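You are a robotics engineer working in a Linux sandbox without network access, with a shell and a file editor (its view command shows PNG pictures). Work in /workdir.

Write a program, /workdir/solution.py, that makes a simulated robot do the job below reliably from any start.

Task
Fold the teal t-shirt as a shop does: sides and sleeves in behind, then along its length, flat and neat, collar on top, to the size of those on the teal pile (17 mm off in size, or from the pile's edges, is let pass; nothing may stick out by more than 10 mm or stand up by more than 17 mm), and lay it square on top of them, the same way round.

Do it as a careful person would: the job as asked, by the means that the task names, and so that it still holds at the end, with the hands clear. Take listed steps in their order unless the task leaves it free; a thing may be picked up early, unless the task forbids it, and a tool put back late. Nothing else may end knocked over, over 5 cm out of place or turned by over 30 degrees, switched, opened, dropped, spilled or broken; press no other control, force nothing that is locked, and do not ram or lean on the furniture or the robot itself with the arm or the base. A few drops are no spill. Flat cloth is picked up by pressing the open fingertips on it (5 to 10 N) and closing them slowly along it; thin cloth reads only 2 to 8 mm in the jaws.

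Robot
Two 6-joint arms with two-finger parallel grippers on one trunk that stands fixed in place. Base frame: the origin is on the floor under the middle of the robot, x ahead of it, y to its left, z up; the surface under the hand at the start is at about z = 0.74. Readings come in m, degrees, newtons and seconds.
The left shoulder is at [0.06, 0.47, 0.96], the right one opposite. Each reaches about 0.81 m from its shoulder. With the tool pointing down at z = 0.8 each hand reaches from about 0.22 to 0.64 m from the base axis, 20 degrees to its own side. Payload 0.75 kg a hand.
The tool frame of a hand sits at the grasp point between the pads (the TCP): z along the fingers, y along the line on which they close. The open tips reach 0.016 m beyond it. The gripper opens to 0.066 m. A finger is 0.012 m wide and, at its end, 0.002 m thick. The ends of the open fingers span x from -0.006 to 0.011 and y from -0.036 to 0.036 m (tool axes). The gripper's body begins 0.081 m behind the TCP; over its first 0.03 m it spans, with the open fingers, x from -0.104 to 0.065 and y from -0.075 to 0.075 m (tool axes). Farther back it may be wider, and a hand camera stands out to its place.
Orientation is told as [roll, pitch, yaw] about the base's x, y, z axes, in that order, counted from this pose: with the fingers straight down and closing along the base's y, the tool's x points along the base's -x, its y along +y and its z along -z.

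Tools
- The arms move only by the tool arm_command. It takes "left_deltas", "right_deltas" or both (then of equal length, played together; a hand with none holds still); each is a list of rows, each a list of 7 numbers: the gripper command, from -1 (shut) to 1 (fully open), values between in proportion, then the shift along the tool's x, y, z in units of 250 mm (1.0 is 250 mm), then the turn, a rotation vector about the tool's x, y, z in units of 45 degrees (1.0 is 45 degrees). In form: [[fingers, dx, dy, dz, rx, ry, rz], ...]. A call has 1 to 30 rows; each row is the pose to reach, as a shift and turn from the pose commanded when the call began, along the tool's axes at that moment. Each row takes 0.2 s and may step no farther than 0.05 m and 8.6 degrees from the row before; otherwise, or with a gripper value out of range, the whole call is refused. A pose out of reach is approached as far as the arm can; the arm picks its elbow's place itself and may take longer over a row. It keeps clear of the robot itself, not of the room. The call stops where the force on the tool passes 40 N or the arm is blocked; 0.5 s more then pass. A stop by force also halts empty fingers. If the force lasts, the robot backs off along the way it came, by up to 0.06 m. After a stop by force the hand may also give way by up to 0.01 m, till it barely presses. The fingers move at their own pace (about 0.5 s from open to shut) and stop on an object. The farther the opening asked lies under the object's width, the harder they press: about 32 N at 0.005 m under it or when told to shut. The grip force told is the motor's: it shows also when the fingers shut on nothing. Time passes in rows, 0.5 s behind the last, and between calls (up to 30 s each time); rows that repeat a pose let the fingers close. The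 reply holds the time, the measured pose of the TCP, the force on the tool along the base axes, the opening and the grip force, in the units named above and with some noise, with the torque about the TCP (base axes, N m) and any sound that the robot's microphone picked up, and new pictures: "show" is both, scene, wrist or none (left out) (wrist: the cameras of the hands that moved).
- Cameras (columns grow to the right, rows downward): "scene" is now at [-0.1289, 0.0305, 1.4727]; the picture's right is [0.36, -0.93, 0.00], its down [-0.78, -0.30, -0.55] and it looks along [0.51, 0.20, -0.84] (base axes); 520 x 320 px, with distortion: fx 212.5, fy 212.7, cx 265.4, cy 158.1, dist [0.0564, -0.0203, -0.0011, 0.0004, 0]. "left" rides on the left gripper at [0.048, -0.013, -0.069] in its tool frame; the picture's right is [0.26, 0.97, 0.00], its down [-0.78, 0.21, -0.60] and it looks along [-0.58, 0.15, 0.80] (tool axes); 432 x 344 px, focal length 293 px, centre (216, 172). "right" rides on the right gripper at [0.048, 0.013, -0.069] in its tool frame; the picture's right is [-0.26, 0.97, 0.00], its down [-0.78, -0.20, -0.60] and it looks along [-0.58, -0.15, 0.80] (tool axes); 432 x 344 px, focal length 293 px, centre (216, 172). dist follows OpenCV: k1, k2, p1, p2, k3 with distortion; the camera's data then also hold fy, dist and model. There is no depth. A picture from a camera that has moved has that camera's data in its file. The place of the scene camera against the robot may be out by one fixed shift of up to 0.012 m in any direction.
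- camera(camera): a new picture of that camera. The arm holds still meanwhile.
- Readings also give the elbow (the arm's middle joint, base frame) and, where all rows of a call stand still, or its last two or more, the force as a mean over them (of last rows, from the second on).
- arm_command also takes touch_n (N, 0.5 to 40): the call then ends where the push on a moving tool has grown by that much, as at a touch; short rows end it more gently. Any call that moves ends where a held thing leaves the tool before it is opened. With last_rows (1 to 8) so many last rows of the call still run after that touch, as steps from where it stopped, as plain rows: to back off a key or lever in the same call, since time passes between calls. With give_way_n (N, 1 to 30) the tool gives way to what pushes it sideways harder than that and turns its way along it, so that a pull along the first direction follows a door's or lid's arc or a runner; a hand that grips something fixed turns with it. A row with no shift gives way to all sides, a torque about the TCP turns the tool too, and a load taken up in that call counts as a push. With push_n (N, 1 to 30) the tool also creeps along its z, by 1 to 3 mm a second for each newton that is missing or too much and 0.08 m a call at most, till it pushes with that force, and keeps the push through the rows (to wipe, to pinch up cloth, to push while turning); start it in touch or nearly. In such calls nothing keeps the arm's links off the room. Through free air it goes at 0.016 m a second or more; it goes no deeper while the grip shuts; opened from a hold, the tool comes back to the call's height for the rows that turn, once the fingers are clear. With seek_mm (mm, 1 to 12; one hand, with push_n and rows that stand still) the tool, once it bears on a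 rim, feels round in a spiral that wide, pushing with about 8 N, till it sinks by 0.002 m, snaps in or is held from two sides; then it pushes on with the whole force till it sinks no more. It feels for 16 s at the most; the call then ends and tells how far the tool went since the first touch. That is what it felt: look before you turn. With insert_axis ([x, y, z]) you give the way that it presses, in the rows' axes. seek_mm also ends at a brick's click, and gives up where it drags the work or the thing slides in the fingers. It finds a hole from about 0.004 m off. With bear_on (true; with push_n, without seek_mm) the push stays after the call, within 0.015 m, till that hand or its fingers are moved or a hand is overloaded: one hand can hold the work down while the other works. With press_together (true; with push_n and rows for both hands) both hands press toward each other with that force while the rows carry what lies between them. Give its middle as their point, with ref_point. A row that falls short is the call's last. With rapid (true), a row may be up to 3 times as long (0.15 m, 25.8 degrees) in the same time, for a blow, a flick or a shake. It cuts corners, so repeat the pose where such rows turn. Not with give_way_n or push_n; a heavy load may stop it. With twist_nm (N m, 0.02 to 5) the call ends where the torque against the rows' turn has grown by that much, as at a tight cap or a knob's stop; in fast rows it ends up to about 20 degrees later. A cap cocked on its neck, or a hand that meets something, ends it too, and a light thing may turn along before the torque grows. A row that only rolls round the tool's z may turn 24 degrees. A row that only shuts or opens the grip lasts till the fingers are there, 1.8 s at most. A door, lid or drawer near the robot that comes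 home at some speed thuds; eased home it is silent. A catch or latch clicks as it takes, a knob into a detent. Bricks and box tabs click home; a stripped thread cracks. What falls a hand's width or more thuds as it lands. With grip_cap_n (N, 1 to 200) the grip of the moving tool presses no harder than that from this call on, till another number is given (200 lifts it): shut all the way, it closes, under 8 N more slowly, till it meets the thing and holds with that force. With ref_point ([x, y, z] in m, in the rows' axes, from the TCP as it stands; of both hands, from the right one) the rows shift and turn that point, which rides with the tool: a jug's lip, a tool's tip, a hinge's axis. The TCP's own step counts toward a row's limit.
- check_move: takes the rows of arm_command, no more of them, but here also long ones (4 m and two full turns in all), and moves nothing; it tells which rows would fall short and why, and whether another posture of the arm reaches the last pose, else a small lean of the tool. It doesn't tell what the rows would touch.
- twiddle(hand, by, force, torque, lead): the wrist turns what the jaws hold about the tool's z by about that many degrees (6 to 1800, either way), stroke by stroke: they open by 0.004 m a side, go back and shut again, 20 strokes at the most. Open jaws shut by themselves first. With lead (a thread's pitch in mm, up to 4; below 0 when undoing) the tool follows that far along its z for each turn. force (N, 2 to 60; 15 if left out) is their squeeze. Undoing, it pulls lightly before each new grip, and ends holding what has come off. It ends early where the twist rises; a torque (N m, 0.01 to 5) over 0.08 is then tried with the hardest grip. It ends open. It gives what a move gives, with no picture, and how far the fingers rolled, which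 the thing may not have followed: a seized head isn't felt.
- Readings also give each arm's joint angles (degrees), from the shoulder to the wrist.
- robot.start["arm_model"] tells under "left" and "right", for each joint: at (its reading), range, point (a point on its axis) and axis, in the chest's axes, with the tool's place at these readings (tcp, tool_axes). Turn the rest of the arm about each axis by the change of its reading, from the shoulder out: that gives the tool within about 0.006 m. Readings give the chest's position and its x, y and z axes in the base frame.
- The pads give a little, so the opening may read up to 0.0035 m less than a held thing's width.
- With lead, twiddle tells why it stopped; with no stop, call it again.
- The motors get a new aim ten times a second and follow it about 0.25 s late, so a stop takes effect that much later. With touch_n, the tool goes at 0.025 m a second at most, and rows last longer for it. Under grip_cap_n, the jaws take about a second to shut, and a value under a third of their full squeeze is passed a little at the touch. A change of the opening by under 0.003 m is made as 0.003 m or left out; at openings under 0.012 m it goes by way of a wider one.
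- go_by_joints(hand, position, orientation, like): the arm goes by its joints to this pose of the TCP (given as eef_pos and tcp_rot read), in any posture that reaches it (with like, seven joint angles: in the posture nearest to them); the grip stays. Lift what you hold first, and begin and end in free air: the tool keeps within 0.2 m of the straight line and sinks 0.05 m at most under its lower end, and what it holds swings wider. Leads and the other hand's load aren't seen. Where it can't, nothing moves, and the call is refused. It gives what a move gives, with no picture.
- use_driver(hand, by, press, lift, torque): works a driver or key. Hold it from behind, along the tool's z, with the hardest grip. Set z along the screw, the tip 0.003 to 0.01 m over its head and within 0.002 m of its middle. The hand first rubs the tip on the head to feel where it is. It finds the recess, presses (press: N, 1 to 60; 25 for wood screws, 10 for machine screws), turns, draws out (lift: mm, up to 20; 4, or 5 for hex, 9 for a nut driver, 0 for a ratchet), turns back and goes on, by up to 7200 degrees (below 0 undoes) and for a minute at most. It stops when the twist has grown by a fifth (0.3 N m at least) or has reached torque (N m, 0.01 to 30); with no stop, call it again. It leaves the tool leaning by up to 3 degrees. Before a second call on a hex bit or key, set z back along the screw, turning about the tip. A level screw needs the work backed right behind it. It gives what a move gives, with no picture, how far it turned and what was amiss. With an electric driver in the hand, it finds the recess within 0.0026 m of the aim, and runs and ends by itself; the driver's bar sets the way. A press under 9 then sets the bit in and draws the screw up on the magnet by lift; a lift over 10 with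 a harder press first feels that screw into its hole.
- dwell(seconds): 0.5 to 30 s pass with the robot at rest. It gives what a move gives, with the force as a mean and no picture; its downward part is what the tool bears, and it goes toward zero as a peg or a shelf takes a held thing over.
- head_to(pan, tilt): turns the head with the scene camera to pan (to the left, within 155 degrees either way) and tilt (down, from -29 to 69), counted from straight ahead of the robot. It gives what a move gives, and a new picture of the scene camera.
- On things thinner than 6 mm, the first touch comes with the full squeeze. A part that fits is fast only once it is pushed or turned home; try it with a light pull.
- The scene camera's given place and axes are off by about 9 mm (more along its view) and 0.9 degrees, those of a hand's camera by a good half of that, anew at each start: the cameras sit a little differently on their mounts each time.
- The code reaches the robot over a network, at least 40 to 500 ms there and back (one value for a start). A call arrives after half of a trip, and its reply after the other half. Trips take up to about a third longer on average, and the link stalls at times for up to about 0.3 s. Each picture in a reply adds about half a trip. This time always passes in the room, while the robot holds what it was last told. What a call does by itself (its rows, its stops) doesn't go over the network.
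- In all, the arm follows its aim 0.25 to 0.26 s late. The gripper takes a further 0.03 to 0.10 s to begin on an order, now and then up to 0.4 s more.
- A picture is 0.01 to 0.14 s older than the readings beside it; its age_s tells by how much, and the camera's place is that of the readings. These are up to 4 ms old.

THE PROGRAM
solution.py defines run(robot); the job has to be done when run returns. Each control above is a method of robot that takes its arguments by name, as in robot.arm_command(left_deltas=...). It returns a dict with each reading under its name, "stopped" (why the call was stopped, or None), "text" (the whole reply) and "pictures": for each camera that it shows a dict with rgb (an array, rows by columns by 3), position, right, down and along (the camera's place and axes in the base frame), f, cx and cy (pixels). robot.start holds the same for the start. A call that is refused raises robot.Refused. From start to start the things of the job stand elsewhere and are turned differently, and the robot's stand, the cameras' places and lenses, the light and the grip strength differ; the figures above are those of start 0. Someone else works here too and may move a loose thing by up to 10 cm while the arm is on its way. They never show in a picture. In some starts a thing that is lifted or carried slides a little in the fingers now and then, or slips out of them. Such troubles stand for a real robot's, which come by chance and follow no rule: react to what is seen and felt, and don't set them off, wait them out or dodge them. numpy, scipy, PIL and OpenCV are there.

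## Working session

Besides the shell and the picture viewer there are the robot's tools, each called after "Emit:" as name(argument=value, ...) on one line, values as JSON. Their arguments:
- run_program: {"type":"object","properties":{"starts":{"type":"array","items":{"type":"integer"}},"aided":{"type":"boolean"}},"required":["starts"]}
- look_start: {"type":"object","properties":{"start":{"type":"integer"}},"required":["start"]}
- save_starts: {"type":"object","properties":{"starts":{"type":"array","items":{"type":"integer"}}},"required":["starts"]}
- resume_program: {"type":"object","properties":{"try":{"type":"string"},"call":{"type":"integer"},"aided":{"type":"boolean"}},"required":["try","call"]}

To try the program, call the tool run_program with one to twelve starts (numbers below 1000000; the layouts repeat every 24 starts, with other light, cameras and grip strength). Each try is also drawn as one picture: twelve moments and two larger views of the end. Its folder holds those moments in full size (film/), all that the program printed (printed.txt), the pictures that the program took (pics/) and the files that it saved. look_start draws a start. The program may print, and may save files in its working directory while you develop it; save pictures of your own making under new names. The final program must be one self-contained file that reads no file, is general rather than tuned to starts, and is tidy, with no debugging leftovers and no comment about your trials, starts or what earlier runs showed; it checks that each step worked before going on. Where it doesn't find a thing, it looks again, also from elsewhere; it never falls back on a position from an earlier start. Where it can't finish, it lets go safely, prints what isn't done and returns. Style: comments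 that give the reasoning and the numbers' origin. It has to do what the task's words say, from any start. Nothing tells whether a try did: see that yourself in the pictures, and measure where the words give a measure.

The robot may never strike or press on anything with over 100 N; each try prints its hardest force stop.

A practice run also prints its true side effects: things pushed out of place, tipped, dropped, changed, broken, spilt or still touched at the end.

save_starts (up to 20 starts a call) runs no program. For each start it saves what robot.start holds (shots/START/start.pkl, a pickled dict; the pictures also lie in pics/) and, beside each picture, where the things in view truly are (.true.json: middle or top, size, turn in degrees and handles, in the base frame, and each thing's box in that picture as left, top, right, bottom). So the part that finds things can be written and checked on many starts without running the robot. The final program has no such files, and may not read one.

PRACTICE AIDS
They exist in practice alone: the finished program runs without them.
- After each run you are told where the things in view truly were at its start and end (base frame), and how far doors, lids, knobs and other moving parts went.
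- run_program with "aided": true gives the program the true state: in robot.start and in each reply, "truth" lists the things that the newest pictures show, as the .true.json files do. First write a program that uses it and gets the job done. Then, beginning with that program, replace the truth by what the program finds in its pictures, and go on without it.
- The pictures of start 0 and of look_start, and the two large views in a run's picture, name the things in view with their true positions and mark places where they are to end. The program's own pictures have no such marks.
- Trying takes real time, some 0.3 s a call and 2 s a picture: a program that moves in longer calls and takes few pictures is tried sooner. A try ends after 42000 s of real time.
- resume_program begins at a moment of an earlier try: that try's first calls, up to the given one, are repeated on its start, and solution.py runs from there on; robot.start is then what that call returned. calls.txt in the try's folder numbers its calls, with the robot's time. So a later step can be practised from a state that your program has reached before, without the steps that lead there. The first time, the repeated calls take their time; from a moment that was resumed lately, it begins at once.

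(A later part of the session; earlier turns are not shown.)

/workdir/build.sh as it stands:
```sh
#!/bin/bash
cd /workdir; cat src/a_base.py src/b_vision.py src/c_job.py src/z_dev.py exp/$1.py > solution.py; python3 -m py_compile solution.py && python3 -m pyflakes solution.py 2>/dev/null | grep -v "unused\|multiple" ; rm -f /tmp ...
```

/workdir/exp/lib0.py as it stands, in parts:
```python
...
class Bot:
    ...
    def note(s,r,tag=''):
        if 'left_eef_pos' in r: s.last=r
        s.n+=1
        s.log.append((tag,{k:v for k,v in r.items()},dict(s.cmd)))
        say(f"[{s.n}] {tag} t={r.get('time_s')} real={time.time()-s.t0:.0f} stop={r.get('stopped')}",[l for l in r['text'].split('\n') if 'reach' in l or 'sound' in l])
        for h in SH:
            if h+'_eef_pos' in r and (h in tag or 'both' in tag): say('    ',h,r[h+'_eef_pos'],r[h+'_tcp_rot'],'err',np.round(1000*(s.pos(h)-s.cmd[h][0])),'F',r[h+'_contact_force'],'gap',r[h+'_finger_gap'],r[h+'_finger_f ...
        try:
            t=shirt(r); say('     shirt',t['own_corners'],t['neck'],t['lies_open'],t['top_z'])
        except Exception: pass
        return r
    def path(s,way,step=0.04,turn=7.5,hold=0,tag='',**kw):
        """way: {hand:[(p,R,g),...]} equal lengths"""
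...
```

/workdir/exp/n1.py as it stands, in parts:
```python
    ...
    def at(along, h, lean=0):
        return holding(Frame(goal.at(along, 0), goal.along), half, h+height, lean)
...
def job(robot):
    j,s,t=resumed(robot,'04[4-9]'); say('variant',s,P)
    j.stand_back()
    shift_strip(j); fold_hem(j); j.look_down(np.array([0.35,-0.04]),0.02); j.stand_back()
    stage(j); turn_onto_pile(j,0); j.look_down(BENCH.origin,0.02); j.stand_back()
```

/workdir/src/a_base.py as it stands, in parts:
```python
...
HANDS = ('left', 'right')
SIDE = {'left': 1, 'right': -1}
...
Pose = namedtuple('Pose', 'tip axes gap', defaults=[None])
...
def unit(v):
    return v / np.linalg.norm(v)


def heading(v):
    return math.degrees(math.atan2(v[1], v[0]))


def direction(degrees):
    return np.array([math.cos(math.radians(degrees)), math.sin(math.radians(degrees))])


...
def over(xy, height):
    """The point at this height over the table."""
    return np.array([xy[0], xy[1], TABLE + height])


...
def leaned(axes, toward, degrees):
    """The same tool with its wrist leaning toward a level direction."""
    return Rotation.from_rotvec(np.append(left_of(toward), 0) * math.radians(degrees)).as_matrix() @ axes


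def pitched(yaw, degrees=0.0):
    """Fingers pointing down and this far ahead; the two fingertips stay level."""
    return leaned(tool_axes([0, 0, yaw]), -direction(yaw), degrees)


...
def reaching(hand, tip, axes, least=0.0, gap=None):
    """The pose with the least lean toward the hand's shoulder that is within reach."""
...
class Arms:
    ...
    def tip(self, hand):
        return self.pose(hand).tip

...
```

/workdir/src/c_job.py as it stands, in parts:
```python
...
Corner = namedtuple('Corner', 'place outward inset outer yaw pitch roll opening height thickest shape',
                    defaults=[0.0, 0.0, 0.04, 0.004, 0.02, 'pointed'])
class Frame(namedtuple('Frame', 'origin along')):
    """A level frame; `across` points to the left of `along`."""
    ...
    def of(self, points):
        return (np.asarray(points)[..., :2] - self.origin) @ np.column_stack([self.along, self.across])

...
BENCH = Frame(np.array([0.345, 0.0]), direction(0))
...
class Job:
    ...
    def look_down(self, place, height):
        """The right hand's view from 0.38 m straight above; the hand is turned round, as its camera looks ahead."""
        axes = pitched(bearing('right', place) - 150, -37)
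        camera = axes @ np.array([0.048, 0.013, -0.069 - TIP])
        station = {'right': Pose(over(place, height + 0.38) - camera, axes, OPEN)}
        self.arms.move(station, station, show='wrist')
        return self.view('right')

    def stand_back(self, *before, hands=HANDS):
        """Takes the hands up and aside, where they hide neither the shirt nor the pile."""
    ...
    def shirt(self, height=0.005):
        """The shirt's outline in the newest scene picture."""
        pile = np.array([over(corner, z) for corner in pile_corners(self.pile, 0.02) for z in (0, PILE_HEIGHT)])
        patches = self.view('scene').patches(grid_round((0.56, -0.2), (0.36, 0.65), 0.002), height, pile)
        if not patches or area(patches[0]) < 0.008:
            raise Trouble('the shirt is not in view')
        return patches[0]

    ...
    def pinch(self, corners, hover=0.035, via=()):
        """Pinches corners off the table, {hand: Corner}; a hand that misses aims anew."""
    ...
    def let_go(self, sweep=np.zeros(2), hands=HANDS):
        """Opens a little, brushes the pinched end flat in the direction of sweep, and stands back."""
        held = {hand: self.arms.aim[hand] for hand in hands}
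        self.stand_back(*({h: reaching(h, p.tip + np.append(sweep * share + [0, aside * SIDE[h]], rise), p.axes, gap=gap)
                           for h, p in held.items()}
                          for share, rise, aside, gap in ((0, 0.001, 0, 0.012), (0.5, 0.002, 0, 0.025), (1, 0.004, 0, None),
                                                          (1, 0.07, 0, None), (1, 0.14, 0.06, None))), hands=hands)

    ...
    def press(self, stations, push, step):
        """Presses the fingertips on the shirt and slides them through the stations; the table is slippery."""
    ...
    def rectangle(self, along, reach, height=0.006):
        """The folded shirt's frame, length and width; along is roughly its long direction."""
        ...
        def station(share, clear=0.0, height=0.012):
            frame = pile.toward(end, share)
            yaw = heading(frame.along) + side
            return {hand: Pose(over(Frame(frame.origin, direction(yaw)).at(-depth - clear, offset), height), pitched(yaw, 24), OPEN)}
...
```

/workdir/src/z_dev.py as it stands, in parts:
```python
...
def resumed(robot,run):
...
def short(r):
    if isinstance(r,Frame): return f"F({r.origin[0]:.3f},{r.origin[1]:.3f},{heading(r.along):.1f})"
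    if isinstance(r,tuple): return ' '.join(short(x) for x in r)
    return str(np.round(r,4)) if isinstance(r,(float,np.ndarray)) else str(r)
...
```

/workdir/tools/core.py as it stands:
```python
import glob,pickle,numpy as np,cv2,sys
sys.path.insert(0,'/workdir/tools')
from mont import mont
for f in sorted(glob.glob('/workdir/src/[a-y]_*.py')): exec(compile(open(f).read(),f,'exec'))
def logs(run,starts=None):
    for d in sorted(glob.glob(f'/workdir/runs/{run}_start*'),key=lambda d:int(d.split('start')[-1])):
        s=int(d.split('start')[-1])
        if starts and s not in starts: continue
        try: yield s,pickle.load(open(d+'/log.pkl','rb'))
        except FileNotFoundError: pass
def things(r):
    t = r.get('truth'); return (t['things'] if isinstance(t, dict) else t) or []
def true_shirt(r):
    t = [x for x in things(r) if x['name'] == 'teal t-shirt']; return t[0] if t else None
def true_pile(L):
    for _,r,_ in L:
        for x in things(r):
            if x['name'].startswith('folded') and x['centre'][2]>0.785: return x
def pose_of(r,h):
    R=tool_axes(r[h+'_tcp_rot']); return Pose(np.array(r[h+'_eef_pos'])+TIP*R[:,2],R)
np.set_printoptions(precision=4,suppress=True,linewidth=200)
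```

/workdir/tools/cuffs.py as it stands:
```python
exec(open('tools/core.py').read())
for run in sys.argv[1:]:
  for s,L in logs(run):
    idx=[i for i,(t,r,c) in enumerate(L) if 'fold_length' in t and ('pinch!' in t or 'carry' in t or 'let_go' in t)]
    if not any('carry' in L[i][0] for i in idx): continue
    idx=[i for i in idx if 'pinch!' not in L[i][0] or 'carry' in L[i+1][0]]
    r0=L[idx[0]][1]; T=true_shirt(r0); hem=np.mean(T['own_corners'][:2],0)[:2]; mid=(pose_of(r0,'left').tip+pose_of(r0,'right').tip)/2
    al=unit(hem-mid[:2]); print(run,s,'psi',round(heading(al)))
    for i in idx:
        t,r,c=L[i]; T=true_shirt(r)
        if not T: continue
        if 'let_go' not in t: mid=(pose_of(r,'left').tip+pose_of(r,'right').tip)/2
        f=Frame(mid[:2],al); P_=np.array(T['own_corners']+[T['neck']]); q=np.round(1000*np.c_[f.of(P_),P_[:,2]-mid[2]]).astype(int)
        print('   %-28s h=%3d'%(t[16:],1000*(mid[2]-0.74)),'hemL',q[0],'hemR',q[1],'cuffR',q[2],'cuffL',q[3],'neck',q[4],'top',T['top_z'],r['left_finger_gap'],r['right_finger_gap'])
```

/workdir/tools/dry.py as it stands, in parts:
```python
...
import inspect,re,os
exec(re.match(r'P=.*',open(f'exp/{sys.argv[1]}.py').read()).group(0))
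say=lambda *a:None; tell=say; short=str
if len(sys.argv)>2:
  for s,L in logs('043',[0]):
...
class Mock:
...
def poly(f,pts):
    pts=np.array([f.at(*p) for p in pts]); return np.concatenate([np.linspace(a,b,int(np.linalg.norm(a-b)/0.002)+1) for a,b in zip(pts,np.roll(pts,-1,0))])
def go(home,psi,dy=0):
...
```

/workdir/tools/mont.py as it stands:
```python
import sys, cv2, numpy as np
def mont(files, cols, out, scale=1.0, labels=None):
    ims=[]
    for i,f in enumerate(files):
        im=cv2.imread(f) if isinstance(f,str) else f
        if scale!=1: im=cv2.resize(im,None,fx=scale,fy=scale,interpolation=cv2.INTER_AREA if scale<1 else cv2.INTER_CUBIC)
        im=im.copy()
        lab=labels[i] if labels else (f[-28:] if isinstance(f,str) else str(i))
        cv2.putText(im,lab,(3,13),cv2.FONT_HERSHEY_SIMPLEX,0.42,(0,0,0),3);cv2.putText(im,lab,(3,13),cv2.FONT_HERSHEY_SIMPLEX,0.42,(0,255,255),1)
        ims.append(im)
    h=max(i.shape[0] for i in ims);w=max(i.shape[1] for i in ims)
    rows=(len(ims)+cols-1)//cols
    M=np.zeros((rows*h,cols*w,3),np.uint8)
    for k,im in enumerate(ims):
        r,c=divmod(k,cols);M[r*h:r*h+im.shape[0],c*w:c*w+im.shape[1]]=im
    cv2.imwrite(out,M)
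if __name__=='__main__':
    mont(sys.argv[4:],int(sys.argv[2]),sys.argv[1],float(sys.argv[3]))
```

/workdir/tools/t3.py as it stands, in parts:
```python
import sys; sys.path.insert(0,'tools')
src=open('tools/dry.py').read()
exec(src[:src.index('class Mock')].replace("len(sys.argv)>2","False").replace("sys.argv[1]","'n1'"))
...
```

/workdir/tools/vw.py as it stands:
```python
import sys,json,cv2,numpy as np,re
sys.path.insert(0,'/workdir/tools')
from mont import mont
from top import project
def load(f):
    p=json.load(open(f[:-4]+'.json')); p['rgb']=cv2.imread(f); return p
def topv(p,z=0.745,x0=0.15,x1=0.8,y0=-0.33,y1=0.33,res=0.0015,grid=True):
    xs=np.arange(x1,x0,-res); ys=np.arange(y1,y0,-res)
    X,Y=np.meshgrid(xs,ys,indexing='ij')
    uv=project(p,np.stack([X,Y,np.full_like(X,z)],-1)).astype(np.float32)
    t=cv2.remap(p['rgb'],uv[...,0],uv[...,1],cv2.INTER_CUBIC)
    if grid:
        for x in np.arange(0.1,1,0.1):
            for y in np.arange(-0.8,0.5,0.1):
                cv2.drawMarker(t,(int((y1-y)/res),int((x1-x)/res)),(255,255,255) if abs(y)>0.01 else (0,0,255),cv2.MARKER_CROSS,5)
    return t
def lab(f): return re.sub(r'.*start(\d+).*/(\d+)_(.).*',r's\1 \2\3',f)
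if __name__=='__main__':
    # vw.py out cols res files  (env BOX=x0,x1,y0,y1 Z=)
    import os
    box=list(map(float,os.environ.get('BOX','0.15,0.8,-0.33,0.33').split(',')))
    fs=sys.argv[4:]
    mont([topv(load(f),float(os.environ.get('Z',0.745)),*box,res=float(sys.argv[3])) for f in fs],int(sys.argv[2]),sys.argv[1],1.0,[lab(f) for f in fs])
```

```bash
cd /workdir && cat > tools/t4.py <<'EOF'
exec(open('tools/core.py').read())
import os
for d in sorted(glob.glob('runs/0[2-5]*')):
    try: L=pickle.load(open(d+'/log.pkl','rb'))
    except Exception: continue
    T=[(e[0],true_shirt(e[1])) for e in L if isinstance(e[1],dict) and true_shirt(e[1]) and ('stand_back' in e[0] or 'look' in e[0] or 'let_go' in e[0])]
    seen=None
    for tag,t in T:
        c=np.array(t['corners'])[:,:2]; a=np.linalg.norm(c[0]-c[1]); b=np.linalg.norm(c[1]-c[2])
        if 0.2<t['lies_open']<0.34 and 0.16<min(a,b) and max(a,b)<0.26 and np.linalg.norm(np.subtract(t['own_corners'][0],t['neck']))<0.09 and (t['top_z'],)!=seen:
            seen=(t['top_z'],); base=0.802 if t['centre'][2]>0.79 else 0.74
            print(d[5:],tag[-34:],'%.3f x %.3f'%(a,b),'top %.3f'%(t['top_z']-base),'mid %.3f'%(t['centre'][2]-base),t['lies_open'],'neck z %.3f'%(t['neck'][2]-base))
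EOF
python3 tools/t4.py | tail -60
```

```text
024_start0 fold_length.let_go.stand_back both 0.197 x 0.194 top 0.059 mid 0.015 0.26 neck z 0.043
024_start0 job.look_down right 0.200 x 0.195 top 0.054 mid 0.014 0.27 neck z 0.015
024_start0 job.stand_back both 0.204 x 0.194 top 0.039 mid 0.013 0.27 neck z 0.002
024_start0 b.transport.press.stand_back right 0.184 x 0.206 top 0.038 mid 0.013 0.29 neck z 0.002
024_start0 .transport.let_go.stand_back right 0.185 x 0.191 top 0.037 mid 0.011 0.29 neck z 0.005
024_start10 fold_length.let_go.stand_back both 0.185 x 0.186 top 0.060 mid 0.015 0.28 neck z 0.032
024_start15 fold_length.let_go.stand_back both 0.175 x 0.179 top 0.048 mid 0.015 0.25 neck z 0.036
024_start15 job.look_down right 0.175 x 0.181 top 0.046 mid 0.015 0.25 neck z 0.030
024_start15 .transport.let_go.stand_back right 0.179 x 0.165 top 0.045 mid 0.016 0.25 neck z 0.029
024_start15 job.press.stand_back right 0.206 x 0.161 top 0.042 mid 0.015 0.25 neck z 0.028
026_start0 job.look_down right 0.185 x 0.191 top 0.037 mid 0.011 0.29 neck z 0.005
026_start0 job.look_down right 0.184 x 0.191 top 0.035 mid 0.011 0.29 neck z 0.002
028_start1 fold_length.let_go.stand_back both 0.219 x 0.181 top 0.056 mid 0.016 0.3 neck z 0.010
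028_start1 job.stage.press.stand_back right 0.222 x 0.183 top 0.052 mid 0.015 0.31 neck z 0.007
028_start2 fold_length.let_go.stand_back both 0.162 x 0.208 top 0.055 mid 0.016 0.31 neck z 0.016
028_start7 fold_length.let_go.stand_back both 0.190 x 0.179 top 0.062 mid 0.015 0.29 neck z 0.002
028_start7 job.stage.press.stand_back right 0.190 x 0.188 top 0.061 mid 0.014 0.3 neck z 0.002
028_start8 fold_length.let_go.stand_back both 0.177 x 0.189 top 0.055 mid 0.015 0.28 neck z 0.016
028_start8 job.stage.press.stand_back right 0.178 x 0.188 top 0.051 mid 0.014 0.27 neck z 0.017
028_start8 _onto_pile.let_go.stand_back right 0.188 x 0.203 top 0.036 mid 0.011 0.29 neck z -0.005
028_start9 fold_length.let_go.stand_back both 0.176 x 0.179 top 0.047 mid 0.015 0.27 neck z 0.035
028_start9 job.stage.press.stand_back right 0.182 x 0.178 top 0.044 mid 0.014 0.27 neck z 0.032
030_start0 job.let_go.stand_back right 0.195 x 0.200 top 0.047 mid 0.016 0.24 neck z 0.005
034_start0 .stage.slide.press.stand_back both 0.186 x 0.203 top 0.038 mid 0.013 0.28 neck z 0.002
035_start0 .stage.slide.press.stand_back both 0.181 x 0.202 top 0.038 mid 0.013 0.27 neck z 0.002
036_start0 .stage.slide.press.stand_back both 0.182 x 0.201 top 0.038 mid 0.013 0.27 neck z 0.002
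036_start0 w_onto_pile.let_go.stand_back both 0.184 x 0.193 top 0.034 mid 0.013 0.29 neck z 0.005
036_start0 job.shove.stand_back left 0.185 x 0.193 top 0.033 mid 0.012 0.28 neck z 0.005
037_start0 job.one.press.stand_back left 0.204 x 0.188 top 0.038 mid 0.012 0.29 neck z 0.002
037_start0 job.one.press.stand_back left 0.205 x 0.190 top 0.037 mid 0.012 0.29 neck z 0.002
038_start0 job.two.press.stand_back both 0.203 x 0.198 top 0.040 mid 0.013 0.28 neck z 0.002
038_start0 job.two.press.stand_back both 0.204 x 0.195 top 0.042 mid 0.014 0.27 neck z 0.002
039_start0 job.two.press.stand_back both 0.206 x 0.194 top 0.035 mid 0.012 0.29 neck z 0.002
040_start0 job.two.press.stand_back both 0.205 x 0.194 top 0.035 mid 0.012 0.29 neck z 0.002
040_start0 job.two.press.stand_back both 0.206 x 0.192 top 0.034 mid 0.012 0.29 neck z 0.002
041_start0 job.slide.press.stand_back both 0.186 x 0.203 top 0.037 mid 0.013 0.27 neck z 0.002
042_start0 job.slide.press.stand_back both 0.187 x 0.204 top 0.037 mid 0.013 0.27 neck z 0.002
042_start0 w_onto_pile.let_go.stand_back both 0.186 x 0.196 top 0.034 mid 0.012 0.29 neck z 0.002
044_start2 .stage.slide.press.stand_back both 0.175 x 0.216 top 0.050 mid 0.013 0.29 neck z 0.017
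044_start2 .stage.slide.press.stand_back both 0.212 x 0.162 top 0.046 mid 0.014 0.28 neck z 0.015
044_start2 w_onto_pile.let_go.stand_back both 0.163 x 0.213 top 0.037 mid 0.012 0.29 neck z 0.014
051_start4 fold_length.let_go.stand_back both 0.171 x 0.195 top 0.068 mid 0.013 0.25 neck z 0.026
051_start4 length.let_go.stand_back.free left 0.184 x 0.186 top 0.053 mid 0.014 0.26 neck z 0.025
052_start7 fold_length.let_go.stand_back both 0.198 x 0.195 top 0.043 mid 0.013 0.24 neck z 0.031
052_start7 length.let_go.stand_back.free left 0.200 x 0.188 top 0.050 mid 0.014 0.26 neck z 0.034
052_start7 et_go.stand_back.free go_by_joints 0.200 x 0.187 top 0.039 mid 0.014 0.27 neck z 0.002
052_start7 ength.let_go.stand_back.free right 0.199 x 0.188 top 0.038 mid 0.014 0.27 neck z 0.002
054_start7 ob.fold_hem.let_go.stand_back both 0.208 x 0.182 top 0.055 mid 0.013 0.31 neck z 0.002
054_start7 .stage.slide.press.stand_back both 0.216 x 0.177 top 0.046 mid 0.012 0.3 neck z 0.002
054_start7 n_onto_pile.let_go.stand_back both 0.162 x 0.190 top 0.063 mid 0.015 0.25 neck z 0.002
```

```bash
cd /workdir && cat > exp/k3.py <<'EOF'
P=dict(psi=-80,lat=0.022,bite=0.014,opening=0.04,taut=0.004,back=0.085,high=0.225,beyond=0.0,lean=12,sweep=0.035,step=0.14)

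def trailing(self,station):
    return {h:reaching(h,p.tip-0.9*(self.arms.tip(h)-self.arms.aim[h].tip),p.axes,gap=p.gap) for h,p in station.items()}
def shift_strip(self):
    frame,length,width=self.rectangle(direction(P['psi']),0.17)
    now=Frame(frame.at(-length/2,0),frame.along); goal=Frame(np.array([0.352,0.125]),direction(-90))
    def pressed(frame,length):
        return {'left':Pose(over(frame.at(0.07,0),0.03),pitched(-50),0.0),'right':Pose(over(frame.at(length-0.07,0),0.02),pitched(50),0.0)}
    self.press([pressed(now,length),pressed(goal,length+0.012)],5,0.02)
def fold_length(self):
    frame, length, width = self.rectangle(direction(-90), 0.17)
    outline = self.shirt()
    yaw = {'left':heading(frame.along)+90,'right':heading(frame.along)+90+18}
    pitch = {'left': 0, 'right': 24}
    corners = {}
    for hand in HANDS:
        outward = unit(SIDE[hand] * frame.across - 0.8*frame.along)
        corners[hand] = Corner(frame.at(-length/2+0.009,SIDE[hand]*(width/2-P['lat'])), -frame.along, P['bite'] * frame.along,
                               direction(yaw[hand]+90), yaw[hand], pitch=pitch[hand], roll=4, opening=P['opening'],height=0.006,shape='straight')
    self.pinch(corners, via=[{h: Pose(over(c.place + [0, 0.1 * SIDE[h]], 0.16), pitched(c.yaw, c.pitch)) for h, c in corners.items()}])
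    truehem=lambda:np.mean(true_shirt(self.arms.reading)['own_corners'][:2],0)[:2]
    hem0=truehem(); off=frame.of(hem0)[1]
    grips = {hand: frame.of(self.arms.tip(hand)) for hand in HANDS}
    start = np.mean([grip[0] for grip in grips.values()])
    say('GRIPS',grips['left'],grips['right'],length,width)
    def collar(frame, along, height, slope, lean=0):
        t=direction(slope)
        return {h: reaching(h, over(frame.at(along + (grips[h][0] - start)*t[0], grips[h][1]+SIDE[h]*P['taut']), height-(grips[h][0] - start)*t[1]),
                            leaned(pitched(yaw[h], pitch[h]), frame.along, lean*(h=='right'))) for h in HANDS}
    self.carry(collar(frame,start-0.03, 0.09,45), step=0.035)
    self.carry(trailing(self,collar(frame,start - P['back'], P['high'],75)), step=0.035, show='both')
    hem=truehem()-off*frame.across
    mid=(self.arms.tip('left')+self.arms.tip('right'))[:2]/2-np.mean([g[1] for g in grips.values()])*frame.across
    goal=Frame(hem,unit(hem-mid))
    say('HEM', short(goal), [goal.of(self.arms.tip(h)) for h in HANDS],[self.arms.tip(h)[2] for h in HANDS])
    e=P['beyond']
    self.carry(*[trailing(self,collar(goal,e+a,h,sl,l)) for a,h,sl,l in ((-0.175,0.195,95,0),(-0.095,0.115,100,4),(-0.03,0.055,120,8))], step=P['step'], turn=25, rapid=True, show='both')
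    self.carry(trailing(self,collar(goal,e, 0.028,170, P['lean'])), step=0.03, show='both')
    self.let_go(P['sweep'] * frame.along)
    return Frame(goal.at(- 0.1, 0), frame.along)
def job(robot):
    j,s,t=resumed(robot,'04[4-9]'); say('variant',s,P)
    j.stand_back()
    if 'far_side' in t: shift_strip(j)
    f=fold_length(j); j.look_down(f.origin,0.02); j.stand_back()
EOF
cat > tools/dry3.py <<'EOF'
import sys; sys.path.insert(0,'tools')
src=open('tools/dry.py').read()
exec(src[:src.index('def go(')].replace("len(sys.argv)>2","False"))
exec(open(f'exp/{sys.argv[1]}.py').read())
M=Mock(); M.v=True
j=Job(M); j.pile=j.home=BENCH; j.stand_back(); j.corner_close_up=lambda h,c:c.place
out=[None]; j.shirt=lambda *a:out[0]
true_shirt=lambda r:{'own_corners':[N[0],N[0]]}
STRIP=[(0,0.05),(0.02,0.09),(0.44,0.075),(0.44,-0.095),(0.02,-0.095),(0,-0.05)]
out[0]=poly(Frame(np.array([0.335,0.14]),direction(-80)),STRIP); shift_strip(j)
out[0]=poly(Frame(np.array([0.352,0.125]),direction(-90)),STRIP); N=[[0.352,-0.32]]
carry=j.carry
def c2(*a,**k): carry(*a,**k); N[0]=[0.352,-0.07]
j.carry=c2; fold_length(j); j.carry=carry
for t,w in M.worst.items(): print(f'{t:50s}',{k:round(float(v),3) for k,v in w.items()})
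EOF
V='fold_length.(c2|let)' python3 tools/dry3.py k3; ./build.sh k3
```

```text
ength.c2.carry l [0.419 0.122 0.804] z[-0.   -0.02] [ 61. -42.] r [0.277 0.124 0.803] z[0.4  0.12] [67. 67.] 0.026
ength.c2.carry l [0.421 0.154 0.885] z[0. 0.] [ 72. -40.] r [0.276 0.156 0.883] z[0.44 0.28] [66. 69.] 0.034
ength.c2.carry l [0.421 0.176 0.939] z[0. 0.] [ 79. -38.] r [0.276 0.178 0.937] z[0.48 0.4 ] [63. 71.] 0.041
ength.c2.carry l [0.415 0.023 0.856] z[0. 0.] [ 85. -51.] r [0.271 0.028 0.854] z[0.39 0.18] [49. 73.] 0.027
ength.c2.carry l [ 0.412 -0.073  0.768] z[ 0.17 -0.26] [ 57. -56.] r [ 0.267 -0.067  0.768] z[0.4  0.31] [ 18. 112.] 0.003
_go.stand_back l [ 0.412 -0.09   0.77 ] z[ 0.2  -0.31] [ 52. -57.] r [ 0.267 -0.084  0.77 ] z[0.4  0.31] [ 17. 116.] 0.0
_go.stand_back l [ 0.411 -0.108  0.805] z[ 0.23 -0.36] [ 54. -58.] r [ 0.267 -0.102  0.805] z[0.4  0.31] [ 18. 103.] 0.0
_go.stand_back l [ 0.411 -0.078  0.873] z[ 0.19 -0.3 ] [ 65. -56.] r [ 0.267 -0.132  0.873] z[0.4  0.31] [26. 79.] 0.031
_go.stand_back l [ 0.402 -0.006  0.926] z[ 0.19 -0.25] [ 65. -52.] r [ 0.269 -0.186  0.926] z[0.4  0.29] [34. 61.] 0.104
_go.stand_back l [0.384 0.077 0.961] z[ 0.22 -0.22] [ 60. -47.] r [ 0.275 -0.234  0.961] z[0.4  0.27] [43. 46.] 0.213
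_go.stand_back l [0.365 0.16  0.996] z[ 0.26 -0.2 ] [ 60. -39.] r [ 0.281 -0.282  0.996] z[0.4  0.24] [52. 32.] 0.335
_go.stand_back l [0.346 0.243 1.032] z[ 0.3  -0.18] [ 64. -29.] r [ 0.286 -0.33   1.032] z[0.4  0.21] [61. 17.] 0.453
_go.stand_back l [0.328 0.326 1.067] z[ 0.34 -0.17] [ 70. -14.] r [ 0.292 -0.378  1.067] z[0.4  0.19] [70.  1.] 0.572
_go.stand_back l [0.309 0.409 1.102] z[ 0.38 -0.15] [78.  9.] r [ 0.297 -0.426  1.102] z[0.4  0.16] [ 79. -16.] 0.694
stand_back                                         {'slack': 0.031, 'j7': 55.676, 'bend': 81.649, 'gap': 0.233, 'near': 0.241, 'low': 0.37}
shift_strip.press                                  {'slack': 0.024, 'j7': 19.172, 'bend': 38.296, 'gap': 0.134, 'near': 0.251, 'low': 0.092}
shift_strip.press.stand_back                       {'slack': 0.028, 'j7': 23.41, 'bend': 45.948, 'gap': 0.141, 'near': 0.241, 'low': 0.137}
fold_length.pinch                                  {'slack': 0.005, 'j7': 69.052, 'bend': 53.465, 'gap': 0.017, 'near': 0.247, 'low': 0.05}
fold_length.c2.carry                               {'slack': 0.004, 'j7': 112.027, 'bend': 17.812, 'gap': 0.003, 'near': 0.454, 'low': 0.06}
fold_length.let_go.stand_back                      {'slack': 0.005, 'j7': 120.972, 'bend': 15.498, 'gap': 0.0, 'near': 0.241, 'low': 0.061}
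```

```bash
cd /workdir && python3 - <<'EOF'
s=open('exp/k3.py').read()
s=s.replace("frame.along, lean*(h=='right')))","frame.along, lean*(0.2 if h=='right' else -1)))").replace("lean=12,","lean=22,").replace("(-0.03,0.055,120,8)","(-0.03,0.055,120,14)")
open('exp/k3.py','w').write(s)
EOF
python3 tools/dry3.py k3 | tail -3; ./build.sh k3
```

```text
fold_length.pinch                                  {'slack': 0.005, 'j7': 69.052, 'bend': 53.465, 'gap': 0.017, 'near': 0.247, 'low': 0.05}
fold_length.c2.carry                               {'slack': 0.005, 'j7': 92.289, 'bend': 26.891, 'gap': 0.024, 'near': 0.454, 'low': 0.065}
fold_length.let_go.stand_back                      {'slack': 0.005, 'j7': 96.183, 'bend': 23.798, 'gap': 0.015, 'near': 0.241, 'low': 0.066}
```

Emit:
resume_program(try="044_start7", call=35, aided=true)

```text
start 7: the program ran to its end; ended at 159 s after 25 calls; force stops 0; side effects: none; picture: runs/055_start7/film.png
truly, at the start (base frame, m): teal t-shirt middle [0.464, -0.069, 0.768], its own corners (two of the hem, then the upper outer ends) [[0.412, -0.03, 0.742], [0.407, -0.121, 0.742], [0.425, -0.158, 0.741], [0.454, 0.023, 0.741]], the middle of its top edge [0.549, -0.125, 0.742], 20% lying open; folded teal t-shirt middle [0.427, -0.647, 0.792], turned -112.0 degrees; folded teal t-shirt middle [0.426, -0.655, 0.771], turned -110.0 degrees; folded teal t-shirt middle [0.433, -0.649, 0.75], turned -113.0 degrees
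truly, at the end (base frame, m): teal t-shirt middle [0.33, -0.01, 0.754], its own corners (two of the hem, then the upper outer ends) [[0.331, -0.089, 0.749], [0.295, -0.082, 0.749], [0.292, -0.045, 0.755], [0.453, -0.014, 0.744]], the middle of its top edge [0.352, -0.122, 0.742], 31% lying open; folded teal t-shirt middle [0.427, -0.647, 0.792], turned -112.0 degrees; folded teal t-shirt middle [0.426, -0.655, 0.771], turned -110.0 degrees
```

Emit:
resume_program(try="044_start4", call=35, aided=true)

```text
start 4: the program ran to its end; ended at 147 s after 15 calls; force stops 0; side effects: none; picture: runs/056_start4/film.png
truly, at the start (base frame, m): teal t-shirt middle [0.535, -0.14, 0.768], its own corners (two of the hem, then the upper outer ends) [[0.474, -0.116, 0.742], [0.494, -0.206, 0.742], [0.521, -0.236, 0.741], [0.499, -0.054, 0.741]], the middle of its top edge [0.632, -0.17, 0.742], 20% lying open; folded teal t-shirt middle [0.541, -0.53, 0.792], turned -78.0 degrees
truly, at the end (base frame, m): teal t-shirt middle [0.342, 0.028, 0.755], its own corners (two of the hem, then the upper outer ends) [[0.381, -0.071, 0.75], [0.323, -0.059, 0.752], [0.315, 0.034, 0.754], [0.466, 0.072, 0.741]], the middle of its top edge [0.334, -0.098, 0.744], 31% lying open; folded teal t-shirt middle [0.541, -0.53, 0.792], turned -78.0 degrees; folded teal t-shirt middle [0.547, -0.531, 0.771], turned -77.0 degrees
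```

```bash
cd /workdir && grep -v "^     shirt\|stand_back" runs/055_start7/log.txt | cut -c1-220 | sed -n '9,200p'; python3 tools/cuffs.py 055 056; python3 tools/seq.py v/a.png 7 1.0 'top:press.stand_back,l:pinch!:-1,r:pinch!:-1,r:carry:0,r:carry:1,top:let_go:-1,r:look_down' 055 056
```

```text
     left tip [0.3532, 0.0575, 0.7428] [0.3, 0.0, -49.5] err [1, 2, -27] F [-2.4, 3.9, 8.8] gap 0.0  
     right tip [0.3549, -0.2571, 0.7416] [-0.1, -0.4, 49.9] err [3, 1, -18] F [4.2, 2.7, 5.5] gap 0.0  
     left tip [0.2989, 0.4495, 1.1092] [-1.2, -23.9, -19.9] err [-1, -1, -11] F [0.2, -0.3, -0.8] gap 0.0658  
     right tip [0.297, -0.4481, 1.1117] [0.4, -23.4, 20.1] err [-3, 2, -8] F [-0.5, 0.8, -2.0] gap 0.066  
  > rectangle -> F(0.355,-0.095,-88.7) 0.444 0.1823
[5] job.fold_length.pinch both t=116.0 real=34  
     left tip [0.414, 0.1088, 0.7768] [-3.3, 0.6, 0.6] err [-6, 3, -5] F [-1.7, 2.1, 0.0] gap 0.0658  
     right tip [0.2762, 0.094, 0.7692] [-5.9, -22.5, 21.9] err [-5, -9, -13] F [-1.3, -4.6, 1.1] gap 0.066  
  > corner_close_up left [0.4194, 0.1198] -> [0.4197 0.1099]
  > corner_close_up right [0.2812, 0.1167] -> [0.281  0.1256]
[6] job.fold_length.pinch both t=117.3 real=38  
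     left tip [0.4197, 0.0978, 0.7626] [-3.6, 0.4, 0.5] err [-5, 4, -6] F [-1.3, 1.8, 0.3] gap 0.0398  
     right tip [0.2793, 0.1108, 0.7626] [-6.1, -22.9, 21.6] err [-4, -8, -13] F [-0.5, -5.0, 1.0] gap 0.04  
[7] job.fold_length.pinch both t=118.1 real=41  ["right hand out of reach, approached as far as the arm can: row 1 (row 1: the arm would meet the robot's body; short by 0.003 m and 0.0 degrees)"]
     left tip [0.4207, 0.097, 0.7506] [-3.5, 0.5, 0.6] err [-4, 4, -6] F [-2.2, 2.8, 0.8] gap 0.0398  
     right tip [0.278, 0.1109, 0.7534] [-6.2, -22.8, 21.8] err [-3, -7, -9] F [-0.9, -3.2, 0.5] gap 0.04  
[8] job.fold_length.pinch! both t=120.6 real=59  
     left tip [0.4265, 0.0894, 0.744] [-4.3, -0.2, 1.7] err [2, -3, -12] F [-2.9, 3.0, 6.7] gap 0.0  
     right tip [0.2817, 0.1219, 0.7447] [-4.0, -23.8, 21.1] err [1, 4, -18] F [-1.4, -4.6, 0.7] gap 0.0  
[9] job.fold_length.pinch both t=122.0 real=69  
     left tip [0.4254, 0.0905, 0.7441] [-3.9, 0.1, 1.9] err [-1, 1, -12] F [0.4, 1.0, 1.8] gap 0.02  
     right tip [0.2812, 0.1188, 0.7449] [-4.9, -23.2, 21.6] err [0, -3, -12] F [-0.1, -0.1, -1.6] gap 0.02  
[10] job.fold_length.pinch both t=123.2 real=78  
     left tip [0.4142, 0.0897, 0.7662] [-7.2, 0.7, 1.2] err [-6, -3, -16] F [1.7, -2.5, -0.4] gap 0.066  
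     right tip [0.2868, 0.1032, 0.7665] [-9.9, -23.0, 22.8] err [5, -6, -16] F [0.0, -1.3, -0.2] gap 0.066  
  > corner_close_up left [0.4197, 0.1099] -> [0.4199 0.0981]
  > corner_close_up right [0.281, 0.1256] -> [0.2813 0.1105]
[11] job.fold_length.pinch both t=124.1 real=79  
     left tip [0.4199, 0.0846, 0.7711] [-7.6, 0.1, 1.0] err [-6, -1, -7] F [-2.6, 2.2, 0.4] gap 0.04  
     right tip [0.2803, 0.0951, 0.7647] [-9.4, -23.1, 22.9] err [5, -3, -13] F [1.2, 4.6, -0.9] gap 0.04  
[12] job.fold_length.pinch both t=124.9 real=83  
     left tip [0.4216, 0.0834, 0.7502] [-7.4, 0.2, 1.2] err [-4, 1, -7] F [-2.3, 2.1, 2.0] gap 0.04  
     right tip [0.2803, 0.0976, 0.762] [-8.4, -23.8, 22.5] err [6, 1, -1] F [-0.5, 0.3, 0.8] gap 0.04  
[13] job.fold_length.pinch! both t=128.5 real=118  
     left tip [0.4262, 0.0759, 0.7448] [-8.5, -0.4, 1.3] err [1, -7, -13] F [-0.6, 2.8, 7.0] gap 0.0036  
     right tip [0.2857, 0.1035, 0.746] [-7.8, -24.7, 22.8] err [12, 7, -17] F [-2.5, -4.2, 7.3] gap 0.0  
[14] job.fold_length.pinch right t=129.4 real=128  
     right tip [0.2883, 0.1017, 0.7469] [-8.1, -24.7, 22.6] err [3, -2, -11] F [1.3, 4.0, 3.0] gap 0.02  
[15] job.fold_length.pinch right t=130.7 real=143  
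     right tip [0.2851, 0.0832, 0.7584] [-3.1, -22.8, 20.6] err [1, -8, -24] F [0.7, 4.2, -0.9] gap 0.066  
  > corner_close_up right [0.2813, 0.1105] -> [0.2812 0.1143]
[16] job.fold_length.pinch right t=132.0 real=158  
     right tip [0.2854, 0.0924, 0.7747] [-2.2, -23.3, 19.4] err [6, -8, -11] F [-1.2, -4.2, 0.5] gap 0.04  
[17] job.fold_length.pinch right t=132.8 real=165  
     right tip [0.2804, 0.0941, 0.752] [-2.2, -23.2, 19.5] err [6, -7, -8] F [-1.3, -2.1, 1.1] gap 0.04  
[18] job.fold_length.pinch! right t=140.6 real=256  
     right tip [0.2858, 0.1028, 0.7469] [-1.0, -24.2, 19.7] err [12, 2, -13] F [-0.8, -2.9, 8.8] gap 0.0078  
GRIPS [-0.1691, 0.0751] [-0.1991, -0.0649] 0.4440227366958034 0.1822843869837591
[19] job.fold_length.carry both t=141.8 real=269  
     left tip [0.4183, 0.1135, 0.796] [1.3, 1.7, 0.3] err [-11, 3, -23] F [-0.4, 0.4, -1.2] gap 0.0036  
     right tip [0.2832, 0.121, 0.8244] [-1.4, -22.8, 18.9] err [2, -7, -16] F [-0.3, -3.7, 0.5] gap 0.0036  
[20] job.fold_length.carry both t=143.4 real=287  
     left tip [0.4319, 0.1683, 0.9484] [1.5, 1.9, 1.1] err [-6, -1, -23] F [-0.6, 0.7, -0.6] gap 0.0036  
     right tip [0.2836, 0.1774, 0.9569] [19.6, -35.6, 8.6] err [5, -6, -37] F [0.4, -0.1, -0.7] gap 0.0036  
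HEM F(0.342,-0.080,-92.3) [array([-0.25207811,  0.07936281]), array([-0.25510996, -0.06917455])] [np.float64(0.9484142763309668), np.float64(0.9569441978910179)]
[21] job.fold_length.carry both t=145.1 real=310  
     left tip [0.4221, -0.0427, 0.7911] [-14.3, 0.7, 0.9] err [-7, 2, -12] F [-4.5, 4.3, 0.8] gap 0.0036  
     right tip [0.2695, -0.0513, 0.8305] [1.4, -23.8, 18.2] err [0, -1, -11] F [2.1, 1.9, -0.4] gap 0.0036  
[22] job.fold_length.carry both t=146.4 real=327  
     left tip [0.4234, -0.0715, 0.7699] [-22.8, 0.4, 0.9] err [-4, -1, -6] F [-0.5, -0.7, 1.1] gap 0.0036  
     right tip [0.2716, -0.0895, 0.7786] [4.3, -25.3, 17.2] err [-1, 1, -2] F [0.1, 0.1, 1.2] gap 0.0036  
     left tip [0.2991, 0.4501, 1.1089] [-0.9, -23.9, -19.6] err [-1, 0, -11] F [0.3, 0.0, 0.2] gap 0.0656  
     right tip [0.2948, -0.4501, 1.1097] [0.7, -23.8, 19.1] err [-5, 0, -10] F [-0.6, -0.4, -1.3] gap 0.0656  
[24] job.look_down right t=155.1 real=364  
     right tip [0.3333, 0.0281, 1.0291] [-0.9, 35.7, -91.2] err [0, -4, -14] F [-2.6, -2.4, -0.6] gap 0.0656  
     left tip [0.2982, 0.4495, 1.1108] [-0.9, -24.1, -19.8] err [-2, -1, -9] F [0.6, -0.2, -0.5] gap 0.0656  
     right tip [0.2969, -0.4494, 1.1143] [0.3, -24.1, 19.4] err [-3, 1, -6] F [0.9, 0.5, 1.4] gap 0.0656  
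055 7 psi -94
   pinch! right                 h=  5 hemL [372  19   5] hemR [369 -19   9] cuffR [48 22 14] cuffL [ 49 -38  27] neck [-22   4   4] top 0.773 0.0036 0.0078
   carry both                   h= 70 hemL [365  12 -59] hemR [362 -24 -55] cuffR [ 37  17 -40] cuffL [ 58 -34 -13] neck [-22   4  10] top 0.837 0.0036 0.0036
   carry both                   h=212 hemL [ 259   -9 -202] hemR [ 254  -45 -198] cuffR [ 15  19 -60] cuffL [ 42 -34 -51] neck [-14   4  11] top 0.973 0.0036 0.0036
   carry both                   h= 70 hemL [ 36 -11 -60] hemR [ 33 -48 -58] cuffR [-12 -55 -52] cuffL [-56 100 -68] neck [-13   4   7] top 0.842 0.0036 0.0036
   carry both                   h= 34 hemL [ 10 -15 -23] hemR [  5 -52 -25] cuffR [-30 -58 -20] cuffL [-74  99 -28] neck [-12   2   9] top 0.794 0.0036 0.0036
   let_go.stand_back both       h= 34 hemL [ 10 -16 -25] hemR [  5 -52 -25] cuffR [-31 -58 -19] cuffL [-74 100 -30] neck [ 41   8 -32] top 0.785 0.0656 0.0656
056 4 psi -89
   pinch! both                  h=  4 hemL [398  28   9] hemR [387 -28   8] cuffR [49 33  4] cuffL [91  1 23] neck [ -6 -23  10] top 0.779 0.0018 0.0023
   carry both                   h= 69 hemL [388  30 -56] hemR [377 -26 -57] cuffR [ 41  34 -33] cuffL [ 86   3 -38] neck [ -2 -23  11] top 0.827 0.0016 0.0023
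   carry both                   h=220 hemL [ 267   24 -207] hemR [ 256  -32 -209] cuffR [ 41  37 -90] cuffL [  53   51 -140] neck [  0 -23  11] top 0.979 0.0016 0.0023
   carry both                   h= 67 hemL [ 30  30 -54] hemR [ 18 -29 -54] cuffR [-75 -33 -52] cuffL [-111  118  -66] neck [  1 -24  13] top 0.831 0.0016 0.0023
   carry both                   h= 33 hemL [  2  32 -21] hemR [-12 -29 -21] cuffR [-104  -35  -21] cuffL [-140  118  -33] neck [ -1 -25   9] top 0.788 0.0016 0.0023
   let_go.stand_back both       h= 33 hemL [  2  30 -24] hemR [-12 -28 -22] cuffR [-105  -34  -20] cuffL [-139  118  -33] neck [ 28 -18 -30] top 0.785 0.0657 0.0661
```

View /workdir/v/a.png

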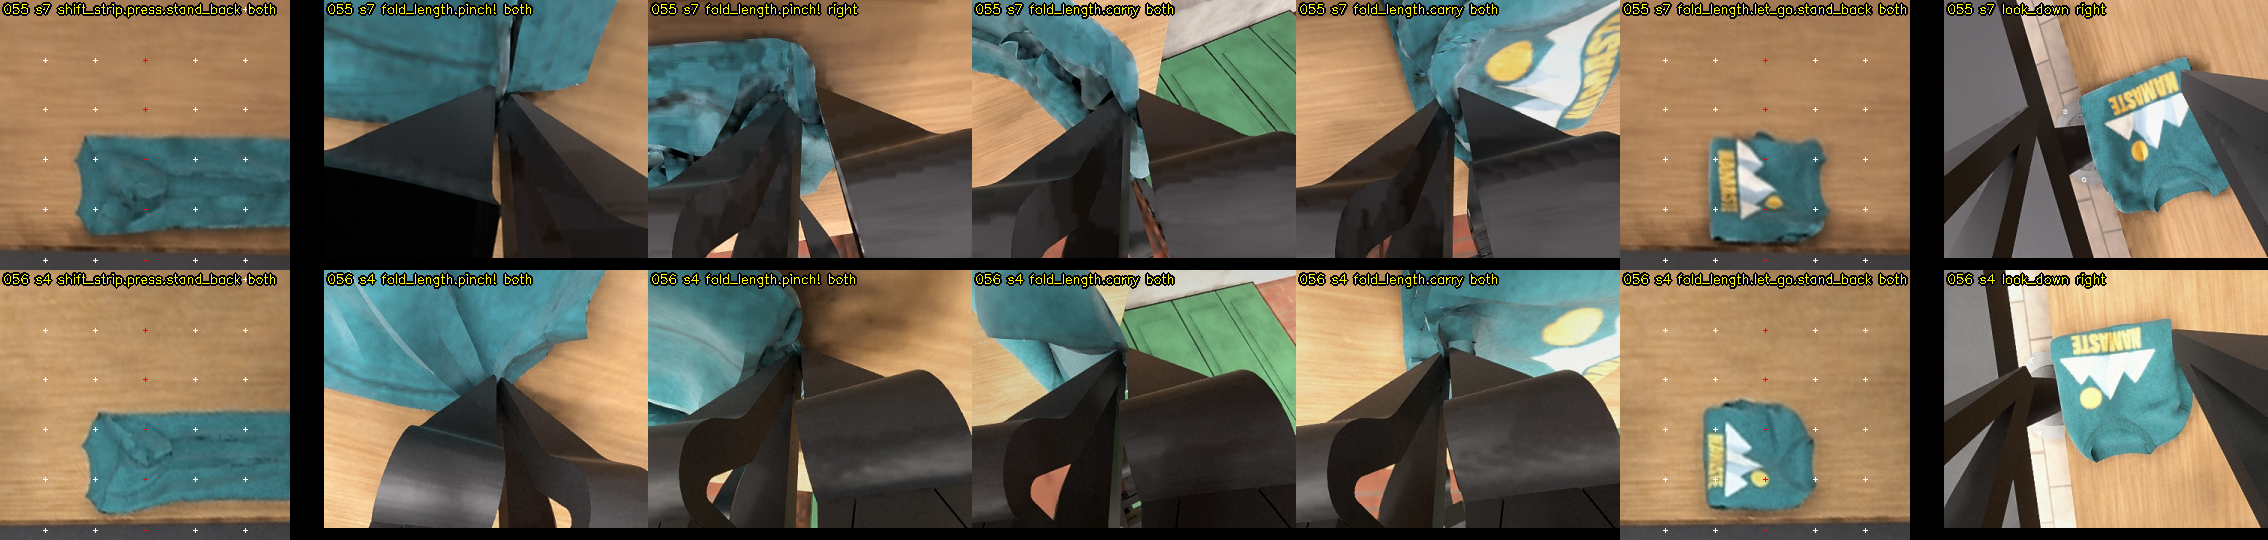

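```bash
cd /workdir && python3 tools/seq.py v/a.png 4 1.4 'l:pinch both:-2,l:pinch! both:-1,l:carry:0,l:carry:1,r:carry:0,r:carry:1,s:carry:0,r:look_down' 055 056
```

```text
(no output)
```

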